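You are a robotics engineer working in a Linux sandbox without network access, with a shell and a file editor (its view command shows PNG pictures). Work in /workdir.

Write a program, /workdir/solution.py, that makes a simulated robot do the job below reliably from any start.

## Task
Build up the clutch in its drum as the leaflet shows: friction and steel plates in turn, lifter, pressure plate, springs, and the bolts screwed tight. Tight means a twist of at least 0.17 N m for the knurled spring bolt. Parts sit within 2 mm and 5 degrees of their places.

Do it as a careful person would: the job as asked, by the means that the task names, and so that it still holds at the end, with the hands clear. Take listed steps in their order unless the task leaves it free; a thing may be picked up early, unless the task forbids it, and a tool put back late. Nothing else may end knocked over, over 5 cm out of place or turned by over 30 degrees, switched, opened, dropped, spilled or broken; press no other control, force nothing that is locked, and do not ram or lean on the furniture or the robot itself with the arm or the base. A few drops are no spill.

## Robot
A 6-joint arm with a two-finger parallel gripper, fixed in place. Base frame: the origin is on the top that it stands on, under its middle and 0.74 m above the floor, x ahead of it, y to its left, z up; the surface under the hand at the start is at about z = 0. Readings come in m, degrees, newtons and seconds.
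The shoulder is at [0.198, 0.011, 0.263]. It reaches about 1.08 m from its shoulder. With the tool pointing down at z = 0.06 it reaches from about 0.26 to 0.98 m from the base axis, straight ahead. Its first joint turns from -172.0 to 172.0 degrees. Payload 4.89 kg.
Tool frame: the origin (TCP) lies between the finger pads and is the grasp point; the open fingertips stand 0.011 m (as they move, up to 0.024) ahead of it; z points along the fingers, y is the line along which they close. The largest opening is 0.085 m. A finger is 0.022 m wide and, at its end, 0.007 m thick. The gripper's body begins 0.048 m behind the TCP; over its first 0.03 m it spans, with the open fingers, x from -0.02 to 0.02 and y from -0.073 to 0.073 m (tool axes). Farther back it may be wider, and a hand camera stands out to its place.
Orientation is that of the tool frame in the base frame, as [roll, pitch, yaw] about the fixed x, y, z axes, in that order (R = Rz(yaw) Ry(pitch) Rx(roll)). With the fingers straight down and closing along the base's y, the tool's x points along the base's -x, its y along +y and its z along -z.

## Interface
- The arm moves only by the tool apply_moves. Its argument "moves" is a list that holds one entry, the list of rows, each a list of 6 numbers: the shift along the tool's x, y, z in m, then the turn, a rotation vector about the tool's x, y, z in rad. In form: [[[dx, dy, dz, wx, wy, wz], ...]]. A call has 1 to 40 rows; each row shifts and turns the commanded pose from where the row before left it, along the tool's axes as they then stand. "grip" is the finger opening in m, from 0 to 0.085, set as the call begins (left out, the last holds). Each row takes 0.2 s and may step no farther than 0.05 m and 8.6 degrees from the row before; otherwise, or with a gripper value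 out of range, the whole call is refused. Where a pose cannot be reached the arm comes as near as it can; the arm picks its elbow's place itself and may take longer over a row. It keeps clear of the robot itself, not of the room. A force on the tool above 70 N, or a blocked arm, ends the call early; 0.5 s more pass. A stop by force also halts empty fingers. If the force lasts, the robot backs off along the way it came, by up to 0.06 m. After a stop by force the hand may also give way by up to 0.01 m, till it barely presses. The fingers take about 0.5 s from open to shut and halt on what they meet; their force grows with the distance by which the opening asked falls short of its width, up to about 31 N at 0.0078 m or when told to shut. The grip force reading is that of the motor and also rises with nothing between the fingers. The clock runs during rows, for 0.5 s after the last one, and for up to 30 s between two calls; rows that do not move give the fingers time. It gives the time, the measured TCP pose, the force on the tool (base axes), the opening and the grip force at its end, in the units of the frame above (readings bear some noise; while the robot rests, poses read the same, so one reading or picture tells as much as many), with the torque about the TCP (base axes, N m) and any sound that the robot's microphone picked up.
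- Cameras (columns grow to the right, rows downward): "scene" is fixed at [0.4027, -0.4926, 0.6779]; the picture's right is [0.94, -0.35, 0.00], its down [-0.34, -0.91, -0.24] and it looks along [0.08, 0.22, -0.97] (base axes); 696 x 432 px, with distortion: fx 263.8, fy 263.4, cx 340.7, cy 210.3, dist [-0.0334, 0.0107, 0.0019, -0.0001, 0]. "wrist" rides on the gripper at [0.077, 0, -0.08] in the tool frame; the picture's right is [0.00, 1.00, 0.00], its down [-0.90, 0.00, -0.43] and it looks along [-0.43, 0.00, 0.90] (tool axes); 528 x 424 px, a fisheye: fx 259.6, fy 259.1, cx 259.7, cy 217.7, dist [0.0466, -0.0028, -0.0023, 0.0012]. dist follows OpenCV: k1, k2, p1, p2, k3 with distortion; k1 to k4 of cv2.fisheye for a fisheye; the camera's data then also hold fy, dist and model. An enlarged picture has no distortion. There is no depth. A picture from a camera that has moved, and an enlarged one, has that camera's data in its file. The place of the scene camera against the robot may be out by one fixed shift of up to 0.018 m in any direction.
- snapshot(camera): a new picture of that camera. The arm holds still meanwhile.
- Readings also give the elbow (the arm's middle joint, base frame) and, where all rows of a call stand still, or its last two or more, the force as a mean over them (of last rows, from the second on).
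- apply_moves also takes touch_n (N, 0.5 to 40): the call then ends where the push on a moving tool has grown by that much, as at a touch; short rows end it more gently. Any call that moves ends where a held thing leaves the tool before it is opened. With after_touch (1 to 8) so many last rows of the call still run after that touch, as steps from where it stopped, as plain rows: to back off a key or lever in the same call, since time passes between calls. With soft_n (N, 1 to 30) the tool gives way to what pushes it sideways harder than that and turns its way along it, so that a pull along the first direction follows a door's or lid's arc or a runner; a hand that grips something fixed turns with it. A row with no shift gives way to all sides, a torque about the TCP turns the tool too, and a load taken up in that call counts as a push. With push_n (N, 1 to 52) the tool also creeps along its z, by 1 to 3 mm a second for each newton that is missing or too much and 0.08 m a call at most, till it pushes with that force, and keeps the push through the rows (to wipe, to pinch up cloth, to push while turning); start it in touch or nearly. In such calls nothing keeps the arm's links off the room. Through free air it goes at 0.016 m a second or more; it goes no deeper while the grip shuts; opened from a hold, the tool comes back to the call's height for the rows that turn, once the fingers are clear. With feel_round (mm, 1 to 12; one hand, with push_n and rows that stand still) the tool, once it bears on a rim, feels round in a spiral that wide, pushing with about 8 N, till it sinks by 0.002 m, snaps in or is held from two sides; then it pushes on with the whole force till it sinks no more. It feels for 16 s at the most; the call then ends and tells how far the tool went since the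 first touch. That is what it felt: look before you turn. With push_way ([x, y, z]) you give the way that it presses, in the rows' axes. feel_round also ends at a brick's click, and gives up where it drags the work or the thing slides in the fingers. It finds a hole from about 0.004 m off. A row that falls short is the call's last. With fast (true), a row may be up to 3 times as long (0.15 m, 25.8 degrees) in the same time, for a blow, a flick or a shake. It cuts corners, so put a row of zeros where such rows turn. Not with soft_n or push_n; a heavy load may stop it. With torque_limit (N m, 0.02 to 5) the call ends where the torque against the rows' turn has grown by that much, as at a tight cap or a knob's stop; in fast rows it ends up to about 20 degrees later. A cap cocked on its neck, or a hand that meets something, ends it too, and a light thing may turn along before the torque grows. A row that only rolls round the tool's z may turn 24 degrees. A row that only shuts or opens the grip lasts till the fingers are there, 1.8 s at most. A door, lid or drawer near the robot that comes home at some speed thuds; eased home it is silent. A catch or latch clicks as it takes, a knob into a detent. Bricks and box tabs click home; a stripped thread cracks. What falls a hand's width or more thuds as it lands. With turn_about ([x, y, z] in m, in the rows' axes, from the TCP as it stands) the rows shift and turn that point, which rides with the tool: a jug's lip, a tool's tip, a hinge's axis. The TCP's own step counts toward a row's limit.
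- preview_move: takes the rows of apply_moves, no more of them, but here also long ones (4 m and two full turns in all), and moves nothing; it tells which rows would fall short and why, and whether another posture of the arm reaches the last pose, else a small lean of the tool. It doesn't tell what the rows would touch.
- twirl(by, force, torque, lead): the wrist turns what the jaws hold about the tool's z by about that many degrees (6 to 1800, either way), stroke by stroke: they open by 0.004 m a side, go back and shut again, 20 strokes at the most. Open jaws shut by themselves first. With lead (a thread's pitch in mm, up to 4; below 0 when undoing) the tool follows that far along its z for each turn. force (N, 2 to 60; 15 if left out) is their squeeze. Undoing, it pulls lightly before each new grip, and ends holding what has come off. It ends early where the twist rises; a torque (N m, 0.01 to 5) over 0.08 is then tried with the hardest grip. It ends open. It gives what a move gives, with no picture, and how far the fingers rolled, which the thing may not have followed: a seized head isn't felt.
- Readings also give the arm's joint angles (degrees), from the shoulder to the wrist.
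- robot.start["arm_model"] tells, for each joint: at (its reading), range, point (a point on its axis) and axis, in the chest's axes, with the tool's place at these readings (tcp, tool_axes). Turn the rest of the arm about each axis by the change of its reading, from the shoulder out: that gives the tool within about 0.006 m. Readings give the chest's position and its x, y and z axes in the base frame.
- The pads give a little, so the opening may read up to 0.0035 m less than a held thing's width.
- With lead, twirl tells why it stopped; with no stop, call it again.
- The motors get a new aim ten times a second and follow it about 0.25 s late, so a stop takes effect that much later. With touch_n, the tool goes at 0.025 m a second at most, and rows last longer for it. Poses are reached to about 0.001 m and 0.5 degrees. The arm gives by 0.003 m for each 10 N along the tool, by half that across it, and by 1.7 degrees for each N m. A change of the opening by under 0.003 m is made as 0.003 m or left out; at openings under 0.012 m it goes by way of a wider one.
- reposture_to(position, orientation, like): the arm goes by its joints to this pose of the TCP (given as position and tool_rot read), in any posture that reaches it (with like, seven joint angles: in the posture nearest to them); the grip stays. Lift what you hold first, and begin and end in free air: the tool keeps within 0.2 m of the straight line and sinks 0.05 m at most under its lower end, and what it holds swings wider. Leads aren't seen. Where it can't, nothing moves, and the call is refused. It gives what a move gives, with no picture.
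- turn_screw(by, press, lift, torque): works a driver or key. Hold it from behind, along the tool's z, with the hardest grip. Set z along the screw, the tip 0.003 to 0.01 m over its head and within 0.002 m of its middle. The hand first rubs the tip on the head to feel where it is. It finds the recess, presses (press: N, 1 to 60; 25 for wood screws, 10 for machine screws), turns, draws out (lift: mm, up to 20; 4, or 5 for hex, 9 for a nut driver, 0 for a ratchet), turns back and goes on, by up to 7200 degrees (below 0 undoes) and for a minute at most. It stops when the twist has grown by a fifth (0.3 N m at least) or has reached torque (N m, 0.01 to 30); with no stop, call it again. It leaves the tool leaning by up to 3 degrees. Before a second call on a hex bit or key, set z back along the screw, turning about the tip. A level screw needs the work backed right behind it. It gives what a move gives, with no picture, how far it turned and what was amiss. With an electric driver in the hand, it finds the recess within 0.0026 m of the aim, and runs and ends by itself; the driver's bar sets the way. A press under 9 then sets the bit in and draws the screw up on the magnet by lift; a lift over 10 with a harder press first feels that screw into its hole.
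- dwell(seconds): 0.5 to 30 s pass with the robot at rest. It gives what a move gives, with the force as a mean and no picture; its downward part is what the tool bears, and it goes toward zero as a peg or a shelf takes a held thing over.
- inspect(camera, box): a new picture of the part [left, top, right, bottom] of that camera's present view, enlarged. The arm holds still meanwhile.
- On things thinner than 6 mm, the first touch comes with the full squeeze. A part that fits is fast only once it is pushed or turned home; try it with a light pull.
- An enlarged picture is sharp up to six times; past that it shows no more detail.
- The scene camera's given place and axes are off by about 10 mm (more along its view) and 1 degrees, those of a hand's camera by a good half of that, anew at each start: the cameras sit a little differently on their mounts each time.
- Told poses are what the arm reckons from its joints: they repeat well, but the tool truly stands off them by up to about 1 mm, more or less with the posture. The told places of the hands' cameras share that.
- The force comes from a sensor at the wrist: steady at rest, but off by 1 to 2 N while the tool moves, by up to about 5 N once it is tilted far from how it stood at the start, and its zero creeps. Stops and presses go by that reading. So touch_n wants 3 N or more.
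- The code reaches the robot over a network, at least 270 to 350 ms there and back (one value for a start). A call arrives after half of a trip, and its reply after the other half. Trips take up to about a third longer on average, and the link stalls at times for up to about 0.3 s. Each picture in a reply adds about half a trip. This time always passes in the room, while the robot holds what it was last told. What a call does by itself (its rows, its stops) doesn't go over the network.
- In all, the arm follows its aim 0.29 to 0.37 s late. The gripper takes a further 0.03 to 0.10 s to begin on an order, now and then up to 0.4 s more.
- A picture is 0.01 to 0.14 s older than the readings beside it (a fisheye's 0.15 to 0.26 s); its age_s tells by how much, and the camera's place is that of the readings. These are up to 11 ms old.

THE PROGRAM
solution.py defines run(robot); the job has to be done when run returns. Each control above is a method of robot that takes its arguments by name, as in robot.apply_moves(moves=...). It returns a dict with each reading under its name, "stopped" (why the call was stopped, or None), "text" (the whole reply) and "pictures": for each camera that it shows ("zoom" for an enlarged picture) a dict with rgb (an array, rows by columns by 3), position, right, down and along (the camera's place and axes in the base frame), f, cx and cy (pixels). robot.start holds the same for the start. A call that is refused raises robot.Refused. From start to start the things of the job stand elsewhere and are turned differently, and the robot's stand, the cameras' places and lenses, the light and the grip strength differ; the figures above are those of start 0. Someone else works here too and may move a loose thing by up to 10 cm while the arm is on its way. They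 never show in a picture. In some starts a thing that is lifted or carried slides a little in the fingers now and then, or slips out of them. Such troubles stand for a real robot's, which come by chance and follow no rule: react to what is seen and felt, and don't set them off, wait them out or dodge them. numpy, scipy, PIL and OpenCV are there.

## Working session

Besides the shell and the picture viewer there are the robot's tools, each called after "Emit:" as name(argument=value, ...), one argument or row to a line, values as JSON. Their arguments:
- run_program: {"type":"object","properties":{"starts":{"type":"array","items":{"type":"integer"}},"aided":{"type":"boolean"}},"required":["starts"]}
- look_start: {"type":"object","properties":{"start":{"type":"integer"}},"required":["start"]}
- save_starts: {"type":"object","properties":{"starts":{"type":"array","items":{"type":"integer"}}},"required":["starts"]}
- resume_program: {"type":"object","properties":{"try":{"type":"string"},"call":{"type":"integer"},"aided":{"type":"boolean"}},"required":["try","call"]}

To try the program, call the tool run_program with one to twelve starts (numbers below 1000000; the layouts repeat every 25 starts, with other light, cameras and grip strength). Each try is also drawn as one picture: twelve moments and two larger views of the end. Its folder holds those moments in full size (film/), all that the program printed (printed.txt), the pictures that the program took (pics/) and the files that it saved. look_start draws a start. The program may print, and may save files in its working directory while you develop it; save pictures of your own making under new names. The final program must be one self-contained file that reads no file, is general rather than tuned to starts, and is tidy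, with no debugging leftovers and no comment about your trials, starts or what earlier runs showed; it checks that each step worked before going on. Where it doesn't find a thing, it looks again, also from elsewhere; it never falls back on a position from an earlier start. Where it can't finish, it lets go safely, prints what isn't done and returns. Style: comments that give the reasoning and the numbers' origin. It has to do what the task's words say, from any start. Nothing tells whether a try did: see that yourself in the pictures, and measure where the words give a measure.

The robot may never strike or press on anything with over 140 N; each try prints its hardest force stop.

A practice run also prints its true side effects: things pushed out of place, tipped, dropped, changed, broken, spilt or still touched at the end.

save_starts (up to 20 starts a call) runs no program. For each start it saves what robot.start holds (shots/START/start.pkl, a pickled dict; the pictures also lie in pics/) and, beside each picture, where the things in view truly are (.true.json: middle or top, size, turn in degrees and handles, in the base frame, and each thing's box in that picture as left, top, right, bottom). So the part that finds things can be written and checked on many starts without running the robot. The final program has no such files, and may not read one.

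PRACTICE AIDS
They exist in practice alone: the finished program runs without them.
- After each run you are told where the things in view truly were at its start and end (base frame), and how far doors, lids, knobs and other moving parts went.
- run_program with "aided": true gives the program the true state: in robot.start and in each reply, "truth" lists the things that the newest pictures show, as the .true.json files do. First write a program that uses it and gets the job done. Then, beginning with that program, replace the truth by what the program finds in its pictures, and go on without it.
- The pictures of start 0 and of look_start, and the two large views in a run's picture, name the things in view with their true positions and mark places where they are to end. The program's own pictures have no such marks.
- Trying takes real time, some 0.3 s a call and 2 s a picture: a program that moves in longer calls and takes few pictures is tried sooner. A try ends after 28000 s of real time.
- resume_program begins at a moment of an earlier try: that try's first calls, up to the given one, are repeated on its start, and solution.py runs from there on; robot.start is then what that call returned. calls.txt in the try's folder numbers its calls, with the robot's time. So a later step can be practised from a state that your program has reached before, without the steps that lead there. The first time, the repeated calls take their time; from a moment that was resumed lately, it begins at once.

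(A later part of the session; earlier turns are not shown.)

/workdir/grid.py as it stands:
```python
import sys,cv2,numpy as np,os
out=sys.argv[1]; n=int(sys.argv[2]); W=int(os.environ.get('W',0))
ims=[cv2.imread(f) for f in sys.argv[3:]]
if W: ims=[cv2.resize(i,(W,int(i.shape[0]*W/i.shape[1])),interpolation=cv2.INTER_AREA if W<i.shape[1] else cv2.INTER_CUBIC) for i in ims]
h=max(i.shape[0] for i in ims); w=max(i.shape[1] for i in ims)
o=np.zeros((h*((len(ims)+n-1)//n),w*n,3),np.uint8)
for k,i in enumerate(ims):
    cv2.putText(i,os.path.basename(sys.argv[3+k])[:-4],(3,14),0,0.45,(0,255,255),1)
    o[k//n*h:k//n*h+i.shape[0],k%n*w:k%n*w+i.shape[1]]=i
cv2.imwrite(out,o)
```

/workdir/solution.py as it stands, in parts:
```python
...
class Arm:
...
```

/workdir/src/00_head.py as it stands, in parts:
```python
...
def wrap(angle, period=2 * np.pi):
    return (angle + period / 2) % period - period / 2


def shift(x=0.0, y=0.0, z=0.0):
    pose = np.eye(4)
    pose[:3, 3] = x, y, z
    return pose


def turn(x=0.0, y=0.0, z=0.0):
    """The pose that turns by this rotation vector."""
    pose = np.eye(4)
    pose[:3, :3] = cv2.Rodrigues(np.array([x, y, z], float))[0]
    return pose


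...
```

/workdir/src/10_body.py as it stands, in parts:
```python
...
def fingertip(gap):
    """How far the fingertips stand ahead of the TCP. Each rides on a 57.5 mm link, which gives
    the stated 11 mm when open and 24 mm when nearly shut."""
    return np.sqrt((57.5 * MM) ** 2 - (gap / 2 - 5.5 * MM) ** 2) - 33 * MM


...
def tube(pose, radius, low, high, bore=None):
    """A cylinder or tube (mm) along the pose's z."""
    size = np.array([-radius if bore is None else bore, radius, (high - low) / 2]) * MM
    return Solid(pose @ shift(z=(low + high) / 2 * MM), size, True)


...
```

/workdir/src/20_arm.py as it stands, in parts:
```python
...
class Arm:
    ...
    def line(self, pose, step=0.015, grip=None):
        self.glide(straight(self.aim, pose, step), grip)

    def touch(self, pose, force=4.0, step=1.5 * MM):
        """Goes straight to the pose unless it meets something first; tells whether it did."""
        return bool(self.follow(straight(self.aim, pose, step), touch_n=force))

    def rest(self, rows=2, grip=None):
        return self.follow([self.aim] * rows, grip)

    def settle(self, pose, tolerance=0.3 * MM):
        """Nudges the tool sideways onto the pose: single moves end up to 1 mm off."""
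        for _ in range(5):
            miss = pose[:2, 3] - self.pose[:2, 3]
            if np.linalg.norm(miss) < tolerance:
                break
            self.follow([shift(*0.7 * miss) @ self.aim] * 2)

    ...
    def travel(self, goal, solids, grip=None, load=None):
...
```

View /workdir/pics/g.png

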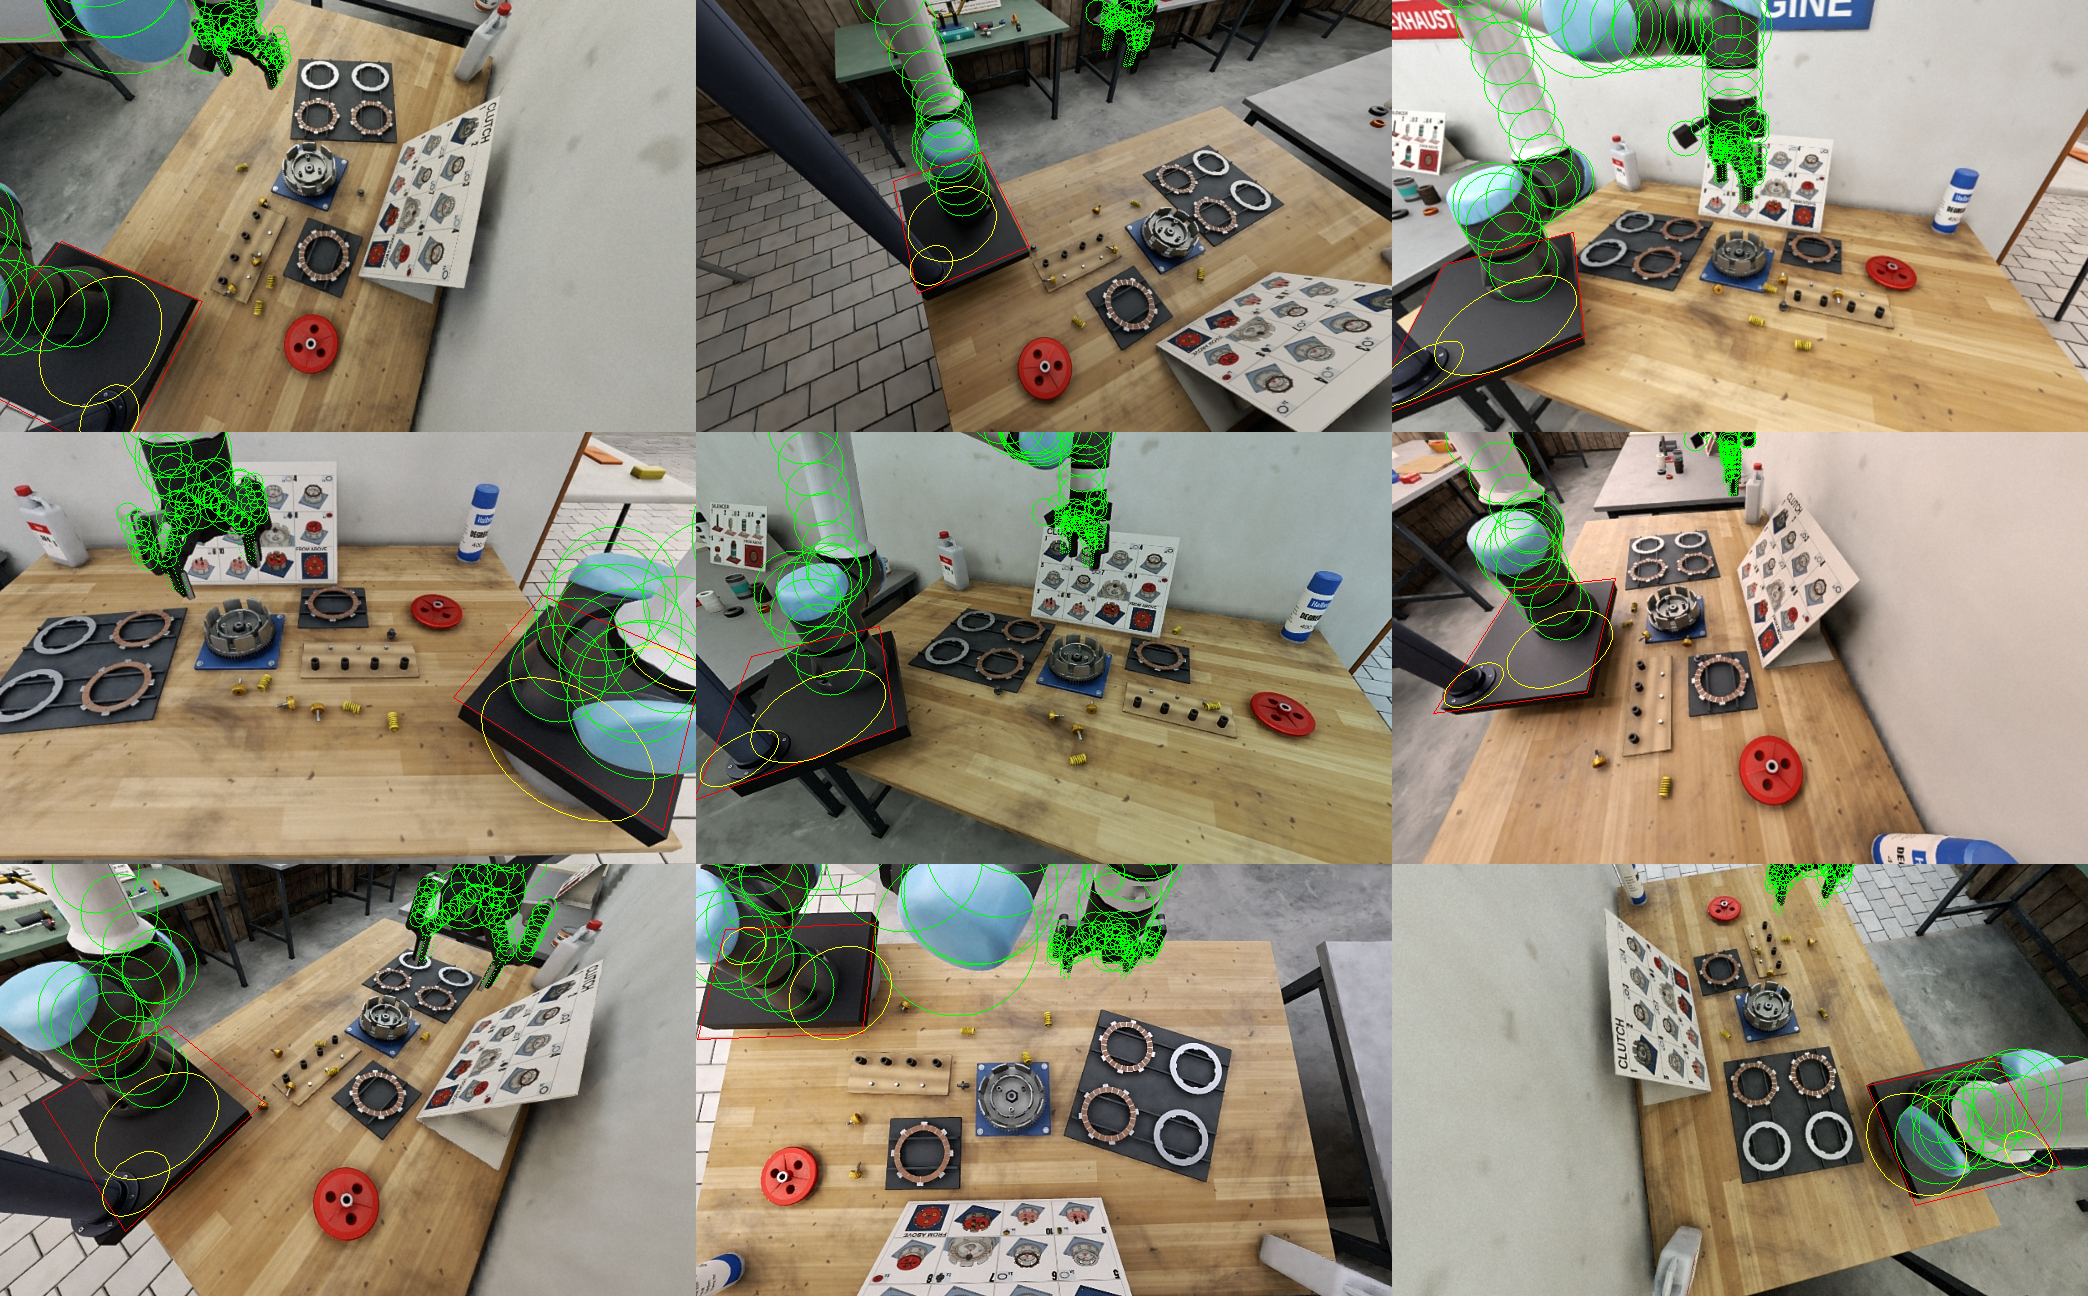

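```bash
cd /workdir; cat > dev/xh.py <<'E'
import pickle
L=[]
def rep(t,a):
    r=a.reply; print(t,r['t'],r['position'],r['tool_rot'],'F',list(a.force.round(1).tolist()),'T',r['ft_torque'],'gap',r['finger_gap'],r['finger_force'],(r['stopped'] or '')[:60],{k:v for k,v in r.items() if not k.startswith('stopped') and k not in ('text', 't', 'position', 'tool_rot', 'contact_force', 'ft_torque', 'finger_gap', 'finger_force', 'joint angles', 'elbow', "joints allow a turn about the tool's z of", 'chest position', 'chest axes', 'truth', 'pictures','mean force')} or '')
def shot(a,tag,h=150,c=(260,218),name=None):
    r=a.robot.inspect(camera='wrist',box=[c[0]-h,c[1]-h,c[0]+h,c[1]+h]); p=r['pictures']['zoom']; p['tag']=tag; p['truth']=r.get('truth'); p['read']={k:v for k,v in a.reply.items() if k not in('pictures','truth')}; L.append(p); pickle.dump(L,open('L.pkl','wb'))
    for t in r.get('truth') or []:
        if np.hypot(*(np.array(t['centre'][:2])-a.pose[:2,3]))<0.07 and name and name in t['name']: print('   ',tag,t['name'],t['centre'],t['yaw'],t['tilt'])
def down(x,y,z,yaw): return shift(x,y,z)@turn(z=yaw*DEG)@FINGERS_DOWN
DR=shift(0.60789,0.23995)@turn(z=-45.03*DEG)
W=ROBOT_STAND+[BENCH_TOP,tube(DR,75,0,72),box(shift(0.83,0.019)@turn(z=-135*DEG),(-210,210),(-50,100),(0,265))]
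E
cat src/[012]*.py dev/xh.py - > solution.py <<'E'
def run(robot):
    a=Arm(robot); D=DR[:2,3]
    def pinch(P,ang,Q,lean):
        G=turn(z=ang*DEG)@shift(0.055,0,0.009)@turn(y=-lean*DEG*np.sign(np.cos((ang-41)*DEG)))@turn(z=90*DEG)@FINGERS_DOWN@shift(z=-fingertip(0.015))
        T=shift(*P)@G
        a.travel(shift(z=0.04)@T,W,grip=0.028); a.touch(T); rep('down',a); a.rest(3,0.005); rep('pinch',a)
        a.line(shift(z=0.03)@T); shot(a,'pinched',name='steel')
        T=shift(*Q)@G; a.line(shift(z=0.03)@T); shot(a,'pinched',name='steel'); a.touch(T); rep('set',a); a.rest(3,0.028); a.line(shift(z=0.05)@T); shot(a,'set',name='steel')
    def plate(P,pyaw,tyaw,g,name):
        a.travel(down(*P,0.05,tyaw),W,grip=g)
        a.touch(down(*P,0.0075+fingertip(g),tyaw)); rep('down',a)
        for gg in (0.07,0.076,0.085): a.rest(2,gg); rep('g',a)
        a.line(down(*P,0.06,tyaw)); shot(a,'up',name=name)
        y=tyaw+wrap(-135-pyaw,45)
        a.travel(down(*D,0.11,y),W,load=np.array([[0,0,0,0.03]])); a.line(down(*D,0.09,y)); a.settle(down(*D,0.09,y)); rep('over',a); shot(a,'held',name=name)
        a.touch(down(*D,0.0755,y)); rep('in',a)
        a.rest(3,0.068); rep('rel',a); shot(a,'rel',name=name)
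        a.line(down(*D,0.12,y))
    Q=[0.66515,0.4874]
    pinch([0.7729,0.6206],-118-22.5,Q,0)
    plate(Q,-118,-28,0.060,'steel')
    plate([0.7965,0.3825],-107,-39,0.064,'fric')
    pinch([0.904,0.5155],-96-45,Q,10)
    plate(Q,-96,-28.5,0.064,'steel')
    plate([0.551,0.015],-91,-45,0.064,'fric')
E
```

```text
(no output)
```

Emit:
resume_program(
  try="runs/006_start9",
  call=24,
  aided=true,
)

```text
start 9: the program ran to its end; ended at 231 s after 89 calls; force stops 0; side effects: none; picture: runs/009_start9/film.png
truly, at the start (base frame, m): friction plate middle [0.665, 0.488, 0.016], turned -129.0 degrees; steel plate middle [0.772, 0.621, 0.015], turned -118.0 degrees; friction plate middle [0.796, 0.383, 0.016], turned -107.0 degrees; steel plate middle [0.903, 0.516, 0.015], turned -96.0 degrees; friction plate middle [0.551, 0.015, 0.016], turned -91.0 degrees; clutch lifter middle [0.38, 0.002, 0.014], turned 118.0 degrees; pressure plate middle [0.355, -0.139, 0.016], turned -159.0 degrees; clutch spring middle [0.473, 0.281, 0.008], turned -152.0 degrees; clutch spring middle [0.312, 0.203, 0.008], turned 111.0 degrees; clutch spring middle [0.238, 0.174, 0.008], turned -135.0 degrees; knurled spring bolt middle [0.403, 0.286, 0.012], turned 63.0 degrees; knurled spring bolt middle [0.345, 0.257, 0.012], turned 140.0 degrees; knurled spring bolt middle [0.499, 0.321, 0.012], turned -40.0 degrees; small parts stand middle [0.385, 0.103, 0.015], turned -135.0 degrees
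truly, at the end (base frame, m): friction plate middle [0.608, 0.241, 0.042], turned -135.0 degrees; steel plate middle [0.608, 0.24, 0.045], turned -134.0 degrees; friction plate middle [0.608, 0.241, 0.047], turned -90.0 degrees; steel plate middle [0.664, 0.488, 0.015], turned -96.0 degrees; friction plate middle [0.607, 0.241, 0.051], turned -90.0 degrees; clutch lifter middle [0.38, 0.002, 0.014], turned 118.0 degrees; pressure plate middle [0.355, -0.139, 0.016], turned -159.0 degrees; clutch spring middle [0.473, 0.281, 0.008], turned -152.0 degrees; clutch spring middle [0.312, 0.203, 0.008], turned 111.0 degrees; clutch spring middle [0.238, 0.174, 0.008], turned -135.0 degrees; knurled spring bolt middle [0.403, 0.286, 0.012], turned 63.0 degrees; knurled spring bolt middle [0.345, 0.257, 0.012], turned 140.0 degrees; knurled spring bolt middle [0.499, 0.321, 0.012], turned -40.0 degrees; ribbed drip mat middle [0.551, 0.015, 0.007], turned -135.0 degrees; small parts stand middle [0.385, 0.103, 0.015], turned -135.0 degrees; leaflet middle [0.83, 0.019, 0.133], turned -135.0 degrees
07, 0.01] gap 0.0284 0.1  
pinch 157.2 [0.8577, 0.4778, 0.0326] [170.3, 0.1, 129.1] F [0.1, 0.1, 0.5] T [-0.04, 0.13, 0.02] gap 0.0164 25.8  
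    pinched steel plate [0.901, 0.514, 0.044] -96.0 0
    pinched steel plate [0.662, 0.486, 0.045] -96.0 0
set 169.6 [0.6187, 0.451, 0.0325] [169.9, 0.0, 129.0] F [0.3, -0.5, 0.4] T [-0.03, 0.11, 0.02] gap 0.0164 25.8  
    set steel plate [0.663, 0.487, 0.015] -96.0 0
down 180.6 [0.6649, 0.4878, 0.0257] [-179.9, 0.0, 151.5] F [0.0, -0.1, -0.2] T [0.02, 0.01, 0.0] gap 0.064 0.1  
g 182.2 [0.6649, 0.4878, 0.0259] [180.0, 0.0, 151.5] F [-0.2, -0.4, 0.1] T [0.07, 0.01, 0.01] gap 0.07 0.2  
g 183.8 [0.6649, 0.4878, 0.0258] [180.0, 0.0, 151.5] F [-0.0, -0.3, -0.3] T [0.03, 0.01, 0.01] gap 0.076 0.1  
g 185.4 [0.6651, 0.4879, 0.0266] [179.9, 0.0, 151.5] F [0.1, -0.6, 1.2] T [0.08, 0.02, 0.03] gap 0.0852 0.3  
    up steel plate [0.664, 0.488, 0.015] -96.0 0
over 192.9 [0.6077, 0.2401, 0.0894] [-179.9, -0.2, 157.4] F [0.2, 0.1, -0.5] T [-0.02, 0.04, 0.01] gap 0.0852 0.1  
    held steel plate [0.608, 0.24, 0.045] -134.0 0
in 196.4 [0.6076, 0.2403, 0.076] [-179.9, -0.2, 157.4] F [0.1, 0.0, -0.5] T [0.0, 0.0, 0.01] gap 0.0852 0.1  
rel 198.2 [0.6077, 0.2405, 0.076] [-179.9, -0.2, 157.3] F [0.4, 0.6, -0.4] T [0.04, 0.01, 0.01] gap 0.0684 0.5  
    rel steel plate [0.608, 0.24, 0.045] -134.0 0
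down 209.3 [0.5516, 0.0148, 0.0267] [179.9, 0.0, 134.9] F [0.1, -0.2, 0.5] T [0.02, 0.02, 0.01] gap 0.064 0.1  
g 210.8 [0.5516, 0.0148, 0.0266] [179.9, 0.0, 134.9] F [0.1, -0.1, 0.5] T [0.03, 0.02, 0.0] gap 0.07 0.0  
g 212.2 [0.5516, 0.0148, 0.0266] [179.9, 0.0, 134.9] F [0.2, -0.1, 0.5] T [0.04, 0.05, 0.01] gap 0.076 0.0  
g 213.8 [0.5516, 0.0148, 0.0264] [179.9, 0.0, 134.9] F [0.2, -0.1, 0.2] T [-0.01, 0.03, 0.01] gap 0.0848 0.0  
    up friction plate [0.551, 0.015, 0.051] -91.0 0
over 222.8 [0.6077, 0.2398, 0.0902] [-179.9, 0.2, 135.9] F [0.8, 0.0, -0.3] T [-0.01, 0.11, 0.02] gap 0.0848 0.0  
    held friction plate [0.608, 0.241, 0.042] -135.0 0
    held friction plate [0.608, 0.241, 0.047] -90.0 0
    held friction plate [0.607, 0.241, 0.081] -90.0 0
in 226.3 [0.6077, 0.2398, 0.0753] [-179.9, 0.2, 135.9] F [-0.6, -0.1, -0.2] T [0.0, -0.09, 0.03] gap 0.0848 0.1  
rel 228.1 [0.6076, 0.24, 0.0752] [-179.9, 0.2, 135.9] F [0.1, -0.2, -0.3] T [0.05, 0.07, 0.02] gap 0.0684 0.1  
    rel friction plate [0.608, 0.241, 0.042] -135.0 0
    rel friction plate [0.608, 0.241, 0.047] -90.0 0
    rel friction plate [0.607, 0.241, 0.051] -90.0 0
```

```bash
cd /workdir; d=$(ls -d runs/*|tail -1); head -62 $d/printed.txt | cut -c1-150 ; W=300 python3 grid.py pics/g.png 6 $(ls $d/pics/*zoom.png | tail -n +2)
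```

```text
down 57.2 [0.7301, 0.5854, 0.0317] [-179.7, -0.1, 129.4] F [0.2, -0.1, -0.3] T [0.0, 0.04, 0.01] gap 0.0276 0.1  
pinch 59.0 [0.73, 0.5853, 0.0317] [-179.7, -0.1, 129.4] F [0.3, -0.4, 0.0] T [0.01, 0.13, 0.02] gap 0.0144 21.5  
    pinched steel plate [0.771, 0.621, 0.045] -118.0 0
    pinched steel plate [0.664, 0.487, 0.046] -118.0 0
set 70.2 [0.6226, 0.451, 0.0323] [180.0, -0.1, 129.4] F [0.4, 0.1, -0.6] T [-0.03, 0.09, 0.0] gap 0.0144 20.3  
    set steel plate [0.664, 0.487, 0.015] -117.0 0
down 81.1 [0.6649, 0.4865, 0.0261] [-180.0, -0.1, 152.0] F [0.4, -0.3, -0.8] T [0.04, 0.05, 0.02] gap 0.0604 0.2  
g 82.8 [0.6649, 0.4865, 0.0262] [180.0, -0.1, 152.1] F [0.5, -0.5, -0.7] T [0.08, 0.08, 0.0] gap 0.0704 0.1  
g 84.4 [0.6649, 0.4865, 0.0261] [180.0, -0.1, 152.1] F [0.5, -0.5, -0.8] T [0.08, 0.11, 0.0] gap 0.0764 0.2  
g 86.0 [0.6649, 0.4866, 0.0258] [180.0, -0.1, 152.1] F [0.5, -0.6, -1.4] T [0.08, 0.06, -0.01] gap 0.0856 0.0  
    up steel plate [0.665, 0.487, 0.052] -118.0 0
over 100.6 [0.6084, 0.2401, 0.0908] [180.0, 0.1, 135.2] F [-0.1, 0.0, -1.5] T [0.01, 0.0, -0.01] gap 0.0856 0.0  
    held steel plate [0.608, 0.24, 0.083] -134.0 0
in 104.1 [0.6086, 0.2399, 0.0754] [180.0, 0.1, 135.2] F [0.3, -0.3, -1.3] T [0.05, 0.05, 0.0] gap 0.0856 0.1  
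rel 105.9 [0.6086, 0.24, 0.0754] [180.0, 0.1, 134.7] F [0.2, -0.2, -0.3] T [0.01, 0.05, 0.0] gap 0.0684 0.1  
    rel steel plate [0.608, 0.24, 0.045] -134.0 0
down 117.6 [0.7968, 0.3825, 0.0264] [-179.9, 0.2, 141.2] F [-0.2, -0.1, -0.2] T [0.01, -0.05, 0.01] gap 0.0644 0.1  
g 119.2 [0.7968, 0.3825, 0.0264] [-179.9, 0.2, 141.2] F [-0.1, -0.0, -0.0] T [0.01, -0.02, 0.01] gap 0.0704 0.2  
g 120.8 [0.7968, 0.3825, 0.0264] [-179.9, 0.2, 141.2] F [-0.2, -0.0, 0.0] T [0.01, -0.03, 0.01] gap 0.0764 0.0  
g 122.5 [0.7968, 0.3825, 0.0262] [-179.9, 0.2, 141.2] F [-0.2, -0.0, -0.3] T [-0.01, -0.02, 0.01] gap 0.0848 0.0  
    up friction plate [0.796, 0.383, 0.052] -107.0 0
over 137.0 [0.6076, 0.2403, 0.0894] [-180.0, 0.2, 158.0] F [-0.1, -0.2, -1.1] T [0.02, -0.03, 0.01] gap 0.0848 0.0  
    held friction plate [0.608, 0.241, 0.042] -135.0 0
    held friction plate [0.608, 0.241, 0.08] -90.0 0
in 140.4 [0.6084, 0.2395, 0.0762] [179.8, -0.3, 158.0] F [0.7, -0.3, -0.3] T [0.05, 0.1, 0.0] gap 0.0848 0.1  
rel 142.4 [0.6085, 0.2398, 0.0762] [179.8, -0.3, 158.0] F [1.1, 0.8, 0.3] T [0.08, 0.07, 0.0] gap 0.0688 1.3  
    rel friction plate [0.608, 0.241, 0.042] -135.0 0
    rel friction plate [0.608, 0.241, 0.047] -90.0 0
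down 155.4 [0.8578, 0.4778, 0.0324] [170.2, 0.1, 129.0] F [0.3, 0.1, 0.7] T [-0.01, 0.07, 0.01] gap 0.0284 0.1  
pinch 157.2 [0.8577, 0.4778, 0.0326] [170.3, 0.1, 129.1] F [0.1, 0.1, 0.5] T [-0.04, 0.13, 0.02] gap 0.0164 25.8  
    pinched steel plate [0.901, 0.514, 0.044] -96.0 0
    pinched steel plate [0.662, 0.486, 0.045] -96.0 0
set 169.6 [0.6187, 0.451, 0.0325] [169.9, 0.0, 129.0] F [0.3, -0.5, 0.4] T [-0.03, 0.11, 0.02] gap 0.0164 25.8  
    set steel plate [0.663, 0.487, 0.015] -96.0 0
down 180.6 [0.6649, 0.4878, 0.0257] [-179.9, 0.0, 151.5] F [0.0, -0.1, -0.2] T [0.02, 0.01, 0.0] gap 0.064 0.1  
g 182.2 [0.6649, 0.4878, 0.0259] [180.0, 0.0, 151.5] F [-0.2, -0.4, 0.1] T [0.07, 0.01, 0.01] gap 0.07 0.2  
g 183.8 [0.6649, 0.4878, 0.0258] [180.0, 0.0, 151.5] F [-0.0, -0.3, -0.3] T [0.03, 0.01, 0.01] gap 0.076 0.1  
g 185.4 [0.6651, 0.4879, 0.0266] [179.9, 0.0, 151.5] F [0.1, -0.6, 1.2] T [0.08, 0.02, 0.03] gap 0.0852 0.3  
    up steel plate [0.664, 0.488, 0.015] -96.0 0
over 192.9 [0.6077, 0.2401, 0.0894] [-179.9, -0.2, 157.4] F [0.2, 0.1, -0.5] T [-0.02, 0.04, 0.01] gap 0.0852 0.1  
    held steel plate [0.608, 0.24, 0.045] -134.0 0
in 196.4 [0.6076, 0.2403, 0.076] [-179.9, -0.2, 157.4] F [0.1, 0.0, -0.5] T [0.0, 0.0, 0.01] gap 0.0852 0.1  
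rel 198.2 [0.6077, 0.2405, 0.076] [-179.9, -0.2, 157.3] F [0.4, 0.6, -0.4] T [0.04, 0.01, 0.01] gap 0.0684 0.5  
    rel steel plate [0.608, 0.24, 0.045] -134.0 0
down 209.3 [0.5516, 0.0148, 0.0267] [179.9, 0.0, 134.9] F [0.1, -0.2, 0.5] T [0.02, 0.02, 0.01] gap 0.064 0.1  
g 210.8 [0.5516, 0.0148, 0.0266] [179.9, 0.0, 134.9] F [0.1, -0.1, 0.5] T [0.03, 0.02, 0.0] gap 0.07 0.0  
g 212.2 [0.5516, 0.0148, 0.0266] [179.9, 0.0, 134.9] F [0.2, -0.1, 0.5] T [0.04, 0.05, 0.01] gap 0.076 0.0  
g 213.8 [0.5516, 0.0148, 0.0264] [179.9, 0.0, 134.9] F [0.2, -0.1, 0.2] T [-0.01, 0.03, 0.01] gap 0.0848 0.0  
    up friction plate [0.551, 0.015, 0.051] -91.0 0
over 222.8 [0.6077, 0.2398, 0.0902] [-179.9, 0.2, 135.9] F [0.8, 0.0, -0.3] T [-0.01, 0.11, 0.02] gap 0.0848 0.0  
    held friction plate [0.608, 0.241, 0.042] -135.0 0
    held friction plate [0.608, 0.241, 0.047] -90.0 0
    held friction plate [0.607, 0.241, 0.081] -90.0 0
in 226.3 [0.6077, 0.2398, 0.0753] [-179.9, 0.2, 135.9] F [-0.6, -0.1, -0.2] T [0.0, -0.09, 0.03] gap 0.0848 0.1  
rel 228.1 [0.6076, 0.24, 0.0752] [-179.9, 0.2, 135.9] F [0.1, -0.2, -0.3] T [0.05, 0.07, 0.02] gap 0.0684 0.1  
    rel friction plate [0.608, 0.241, 0.042] -135.0 0
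    rel friction plate [0.608, 0.241, 0.047] -90.0 0
    rel friction plate [0.607, 0.241, 0.051] -90.0 0
```

View /workdir/pics/g.png

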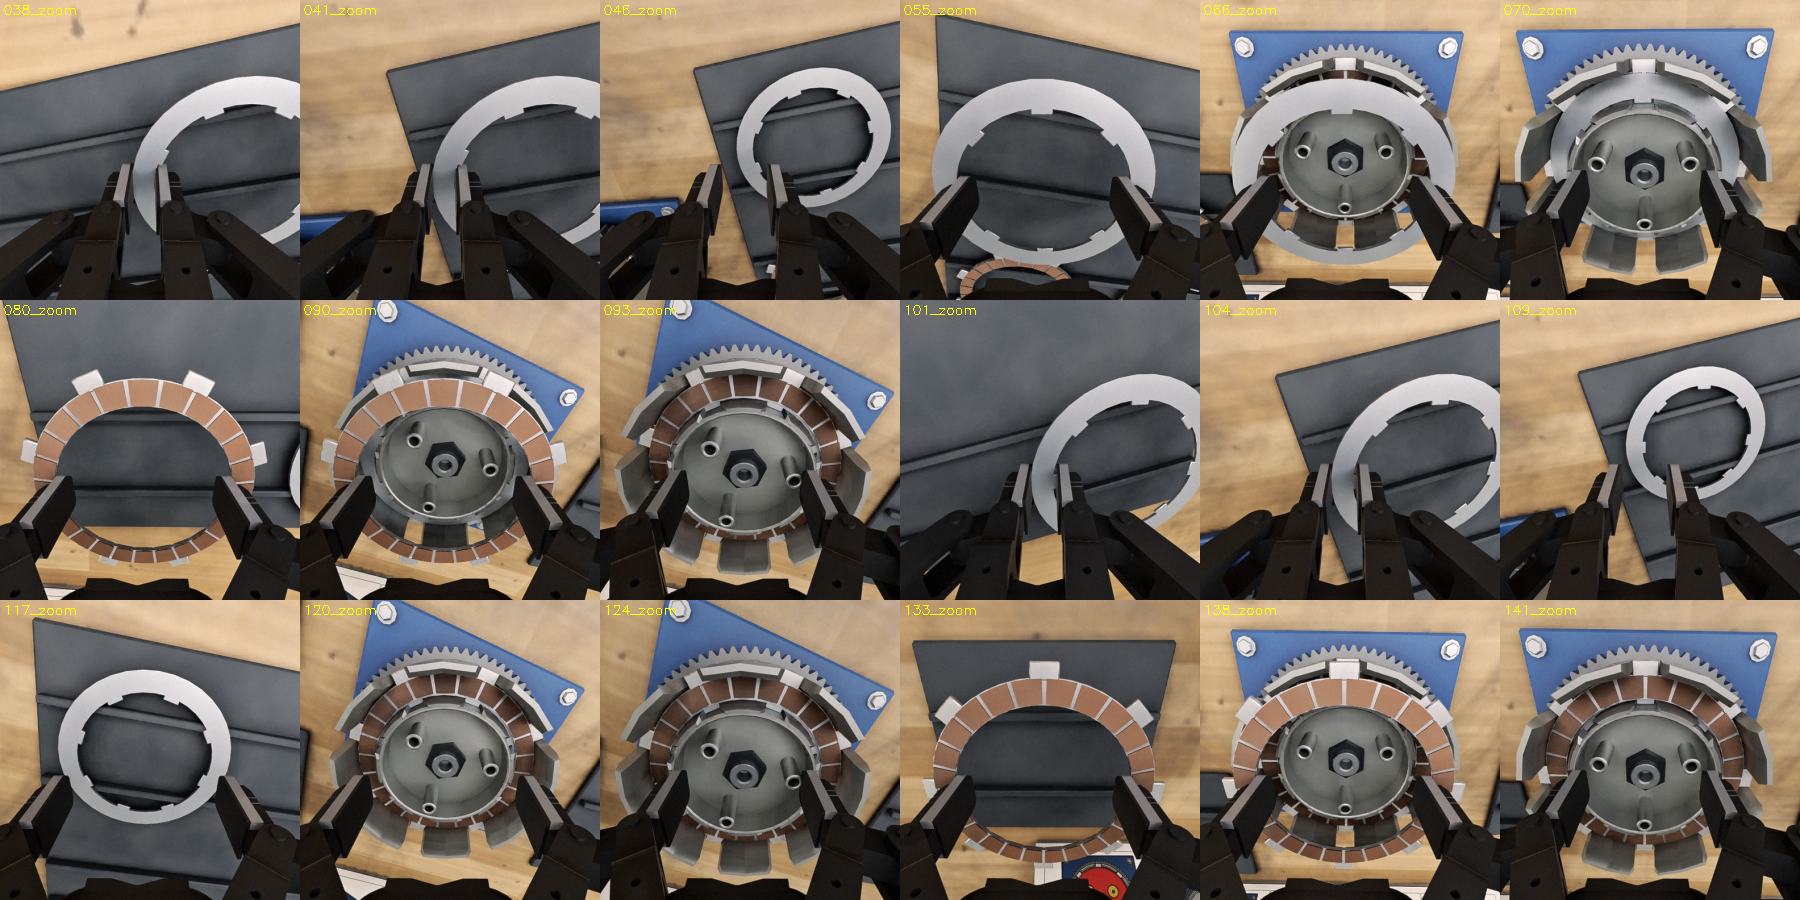

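```bash
cd /workdir; ls; ls src dev runs; cat src/00_head.py
```

```text
dev
grid.py
mont.py
pics
runs
shots
solution.py
src
start0
tab.py
dev:
base0.py
c9.npy
meas.py
meas2.py
meas3.py
meas4.py
meas5.py
px.py
t1.py
x9.npy
xh.py

runs:
002_start1
004_start13
005_start9
006_start9
007_start9
008_start9
009_start9

src:
00_head.py
10_body.py
20_arm.py
"""Builds up the clutch in its drum.

Order (from the leaflet): friction, steel, friction, steel, friction plate, lifter, pressure
plate, three springs, three bolts.

Lengths are in metres and angles in radians unless a name or comment says otherwise. A pose is a
4 x 4 matrix in the base frame. Sizes of the parts and of the hand were measured in enlarged
pictures; where things stand is found anew from the cameras at every start.
"""
import itertools

import cv2
import numpy as np
from scipy import ndimage
from scipy.optimize import least_squares
from scipy.spatial.transform import Rotation

MM = 1e-3
DEG = np.pi / 180
UP = np.array([0.0, 0.0, 1.0])


class Trouble(Exception):
    """A step did not work out; whoever catches it may look again and retry."""


# ------------------------------------------------------------------------------------ geometry

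def unit(v):
    v = np.asarray(v, float)
    return v / np.maximum(np.linalg.norm(v, axis=-1, keepdims=True), 1e-12)


def wrap(angle, period=2 * np.pi):
    return (angle + period / 2) % period - period / 2


def shift(x=0.0, y=0.0, z=0.0):
    pose = np.eye(4)
    pose[:3, 3] = x, y, z
    return pose


def turn(x=0.0, y=0.0, z=0.0):
    """The pose that turns by this rotation vector."""
    pose = np.eye(4)
    pose[:3, :3] = cv2.Rodrigues(np.array([x, y, z], float))[0]
    return pose


def inverse(pose):
    back = np.eye(4)
    back[:3, :3] = pose[:3, :3].T
    back[:3, 3] = -pose[:3, :3].T @ pose[:3, 3]
    return back


def carry(pose, points):
    """Points given in a pose's frame, in the frame that the pose is given in."""
    return np.asarray(points, float) @ pose[:3, :3].T + pose[:3, 3]


def rotvec(pose):
    return Rotation.from_matrix(pose[:3, :3]).as_rotvec()


def blend(a, b, share):
    """The pose that share of the straight way from a to b."""
    pose = a @ turn(*share * rotvec(inverse(a) @ b))
    pose[:3, 3] = a[:3, 3] + share * (b[:3, 3] - a[:3, 3])
    return pose


def apart(a, b):
    """Distance and angle between two poses."""
    return np.linalg.norm(a[:3, 3] - b[:3, 3]), np.linalg.norm(rotvec(inverse(a) @ b))


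def beside(a, b):
    """Level distance between two poses."""
    return np.linalg.norm(a[:2, 3] - b[:2, 3])


def yaw_of(pose):
    return np.arctan2(pose[1, 0] - pose[0, 1], pose[0, 0] + pose[1, 1])


def tilt_of(pose):
    return np.arccos(np.clip(pose[2, 2], -1, 1))


def level(pose):
    return shift(*pose[:3, 3]) @ turn(z=yaw_of(pose))


def along(point, axis):
    """A pose whose z is this axis and whose y is level."""
    heading = np.arctan2(axis[1], axis[0])
    return shift(*point) @ turn(z=heading) @ turn(y=np.arccos(np.clip(axis[2], -1, 1)))


def straight(a, b, step, angle=4 * DEG):
    """Poses on the straight way from a (left out) to b."""
    far, turned = apart(a, b)
    count = max(1, int(np.ceil(max(far / step, turned / angle))))
    return [blend(a, b, (i + 1) / count) for i in range(count)]


def compass(count):
    return np.arange(count) * 2 * np.pi / count


FINGERS_DOWN = turn(y=np.pi)
```

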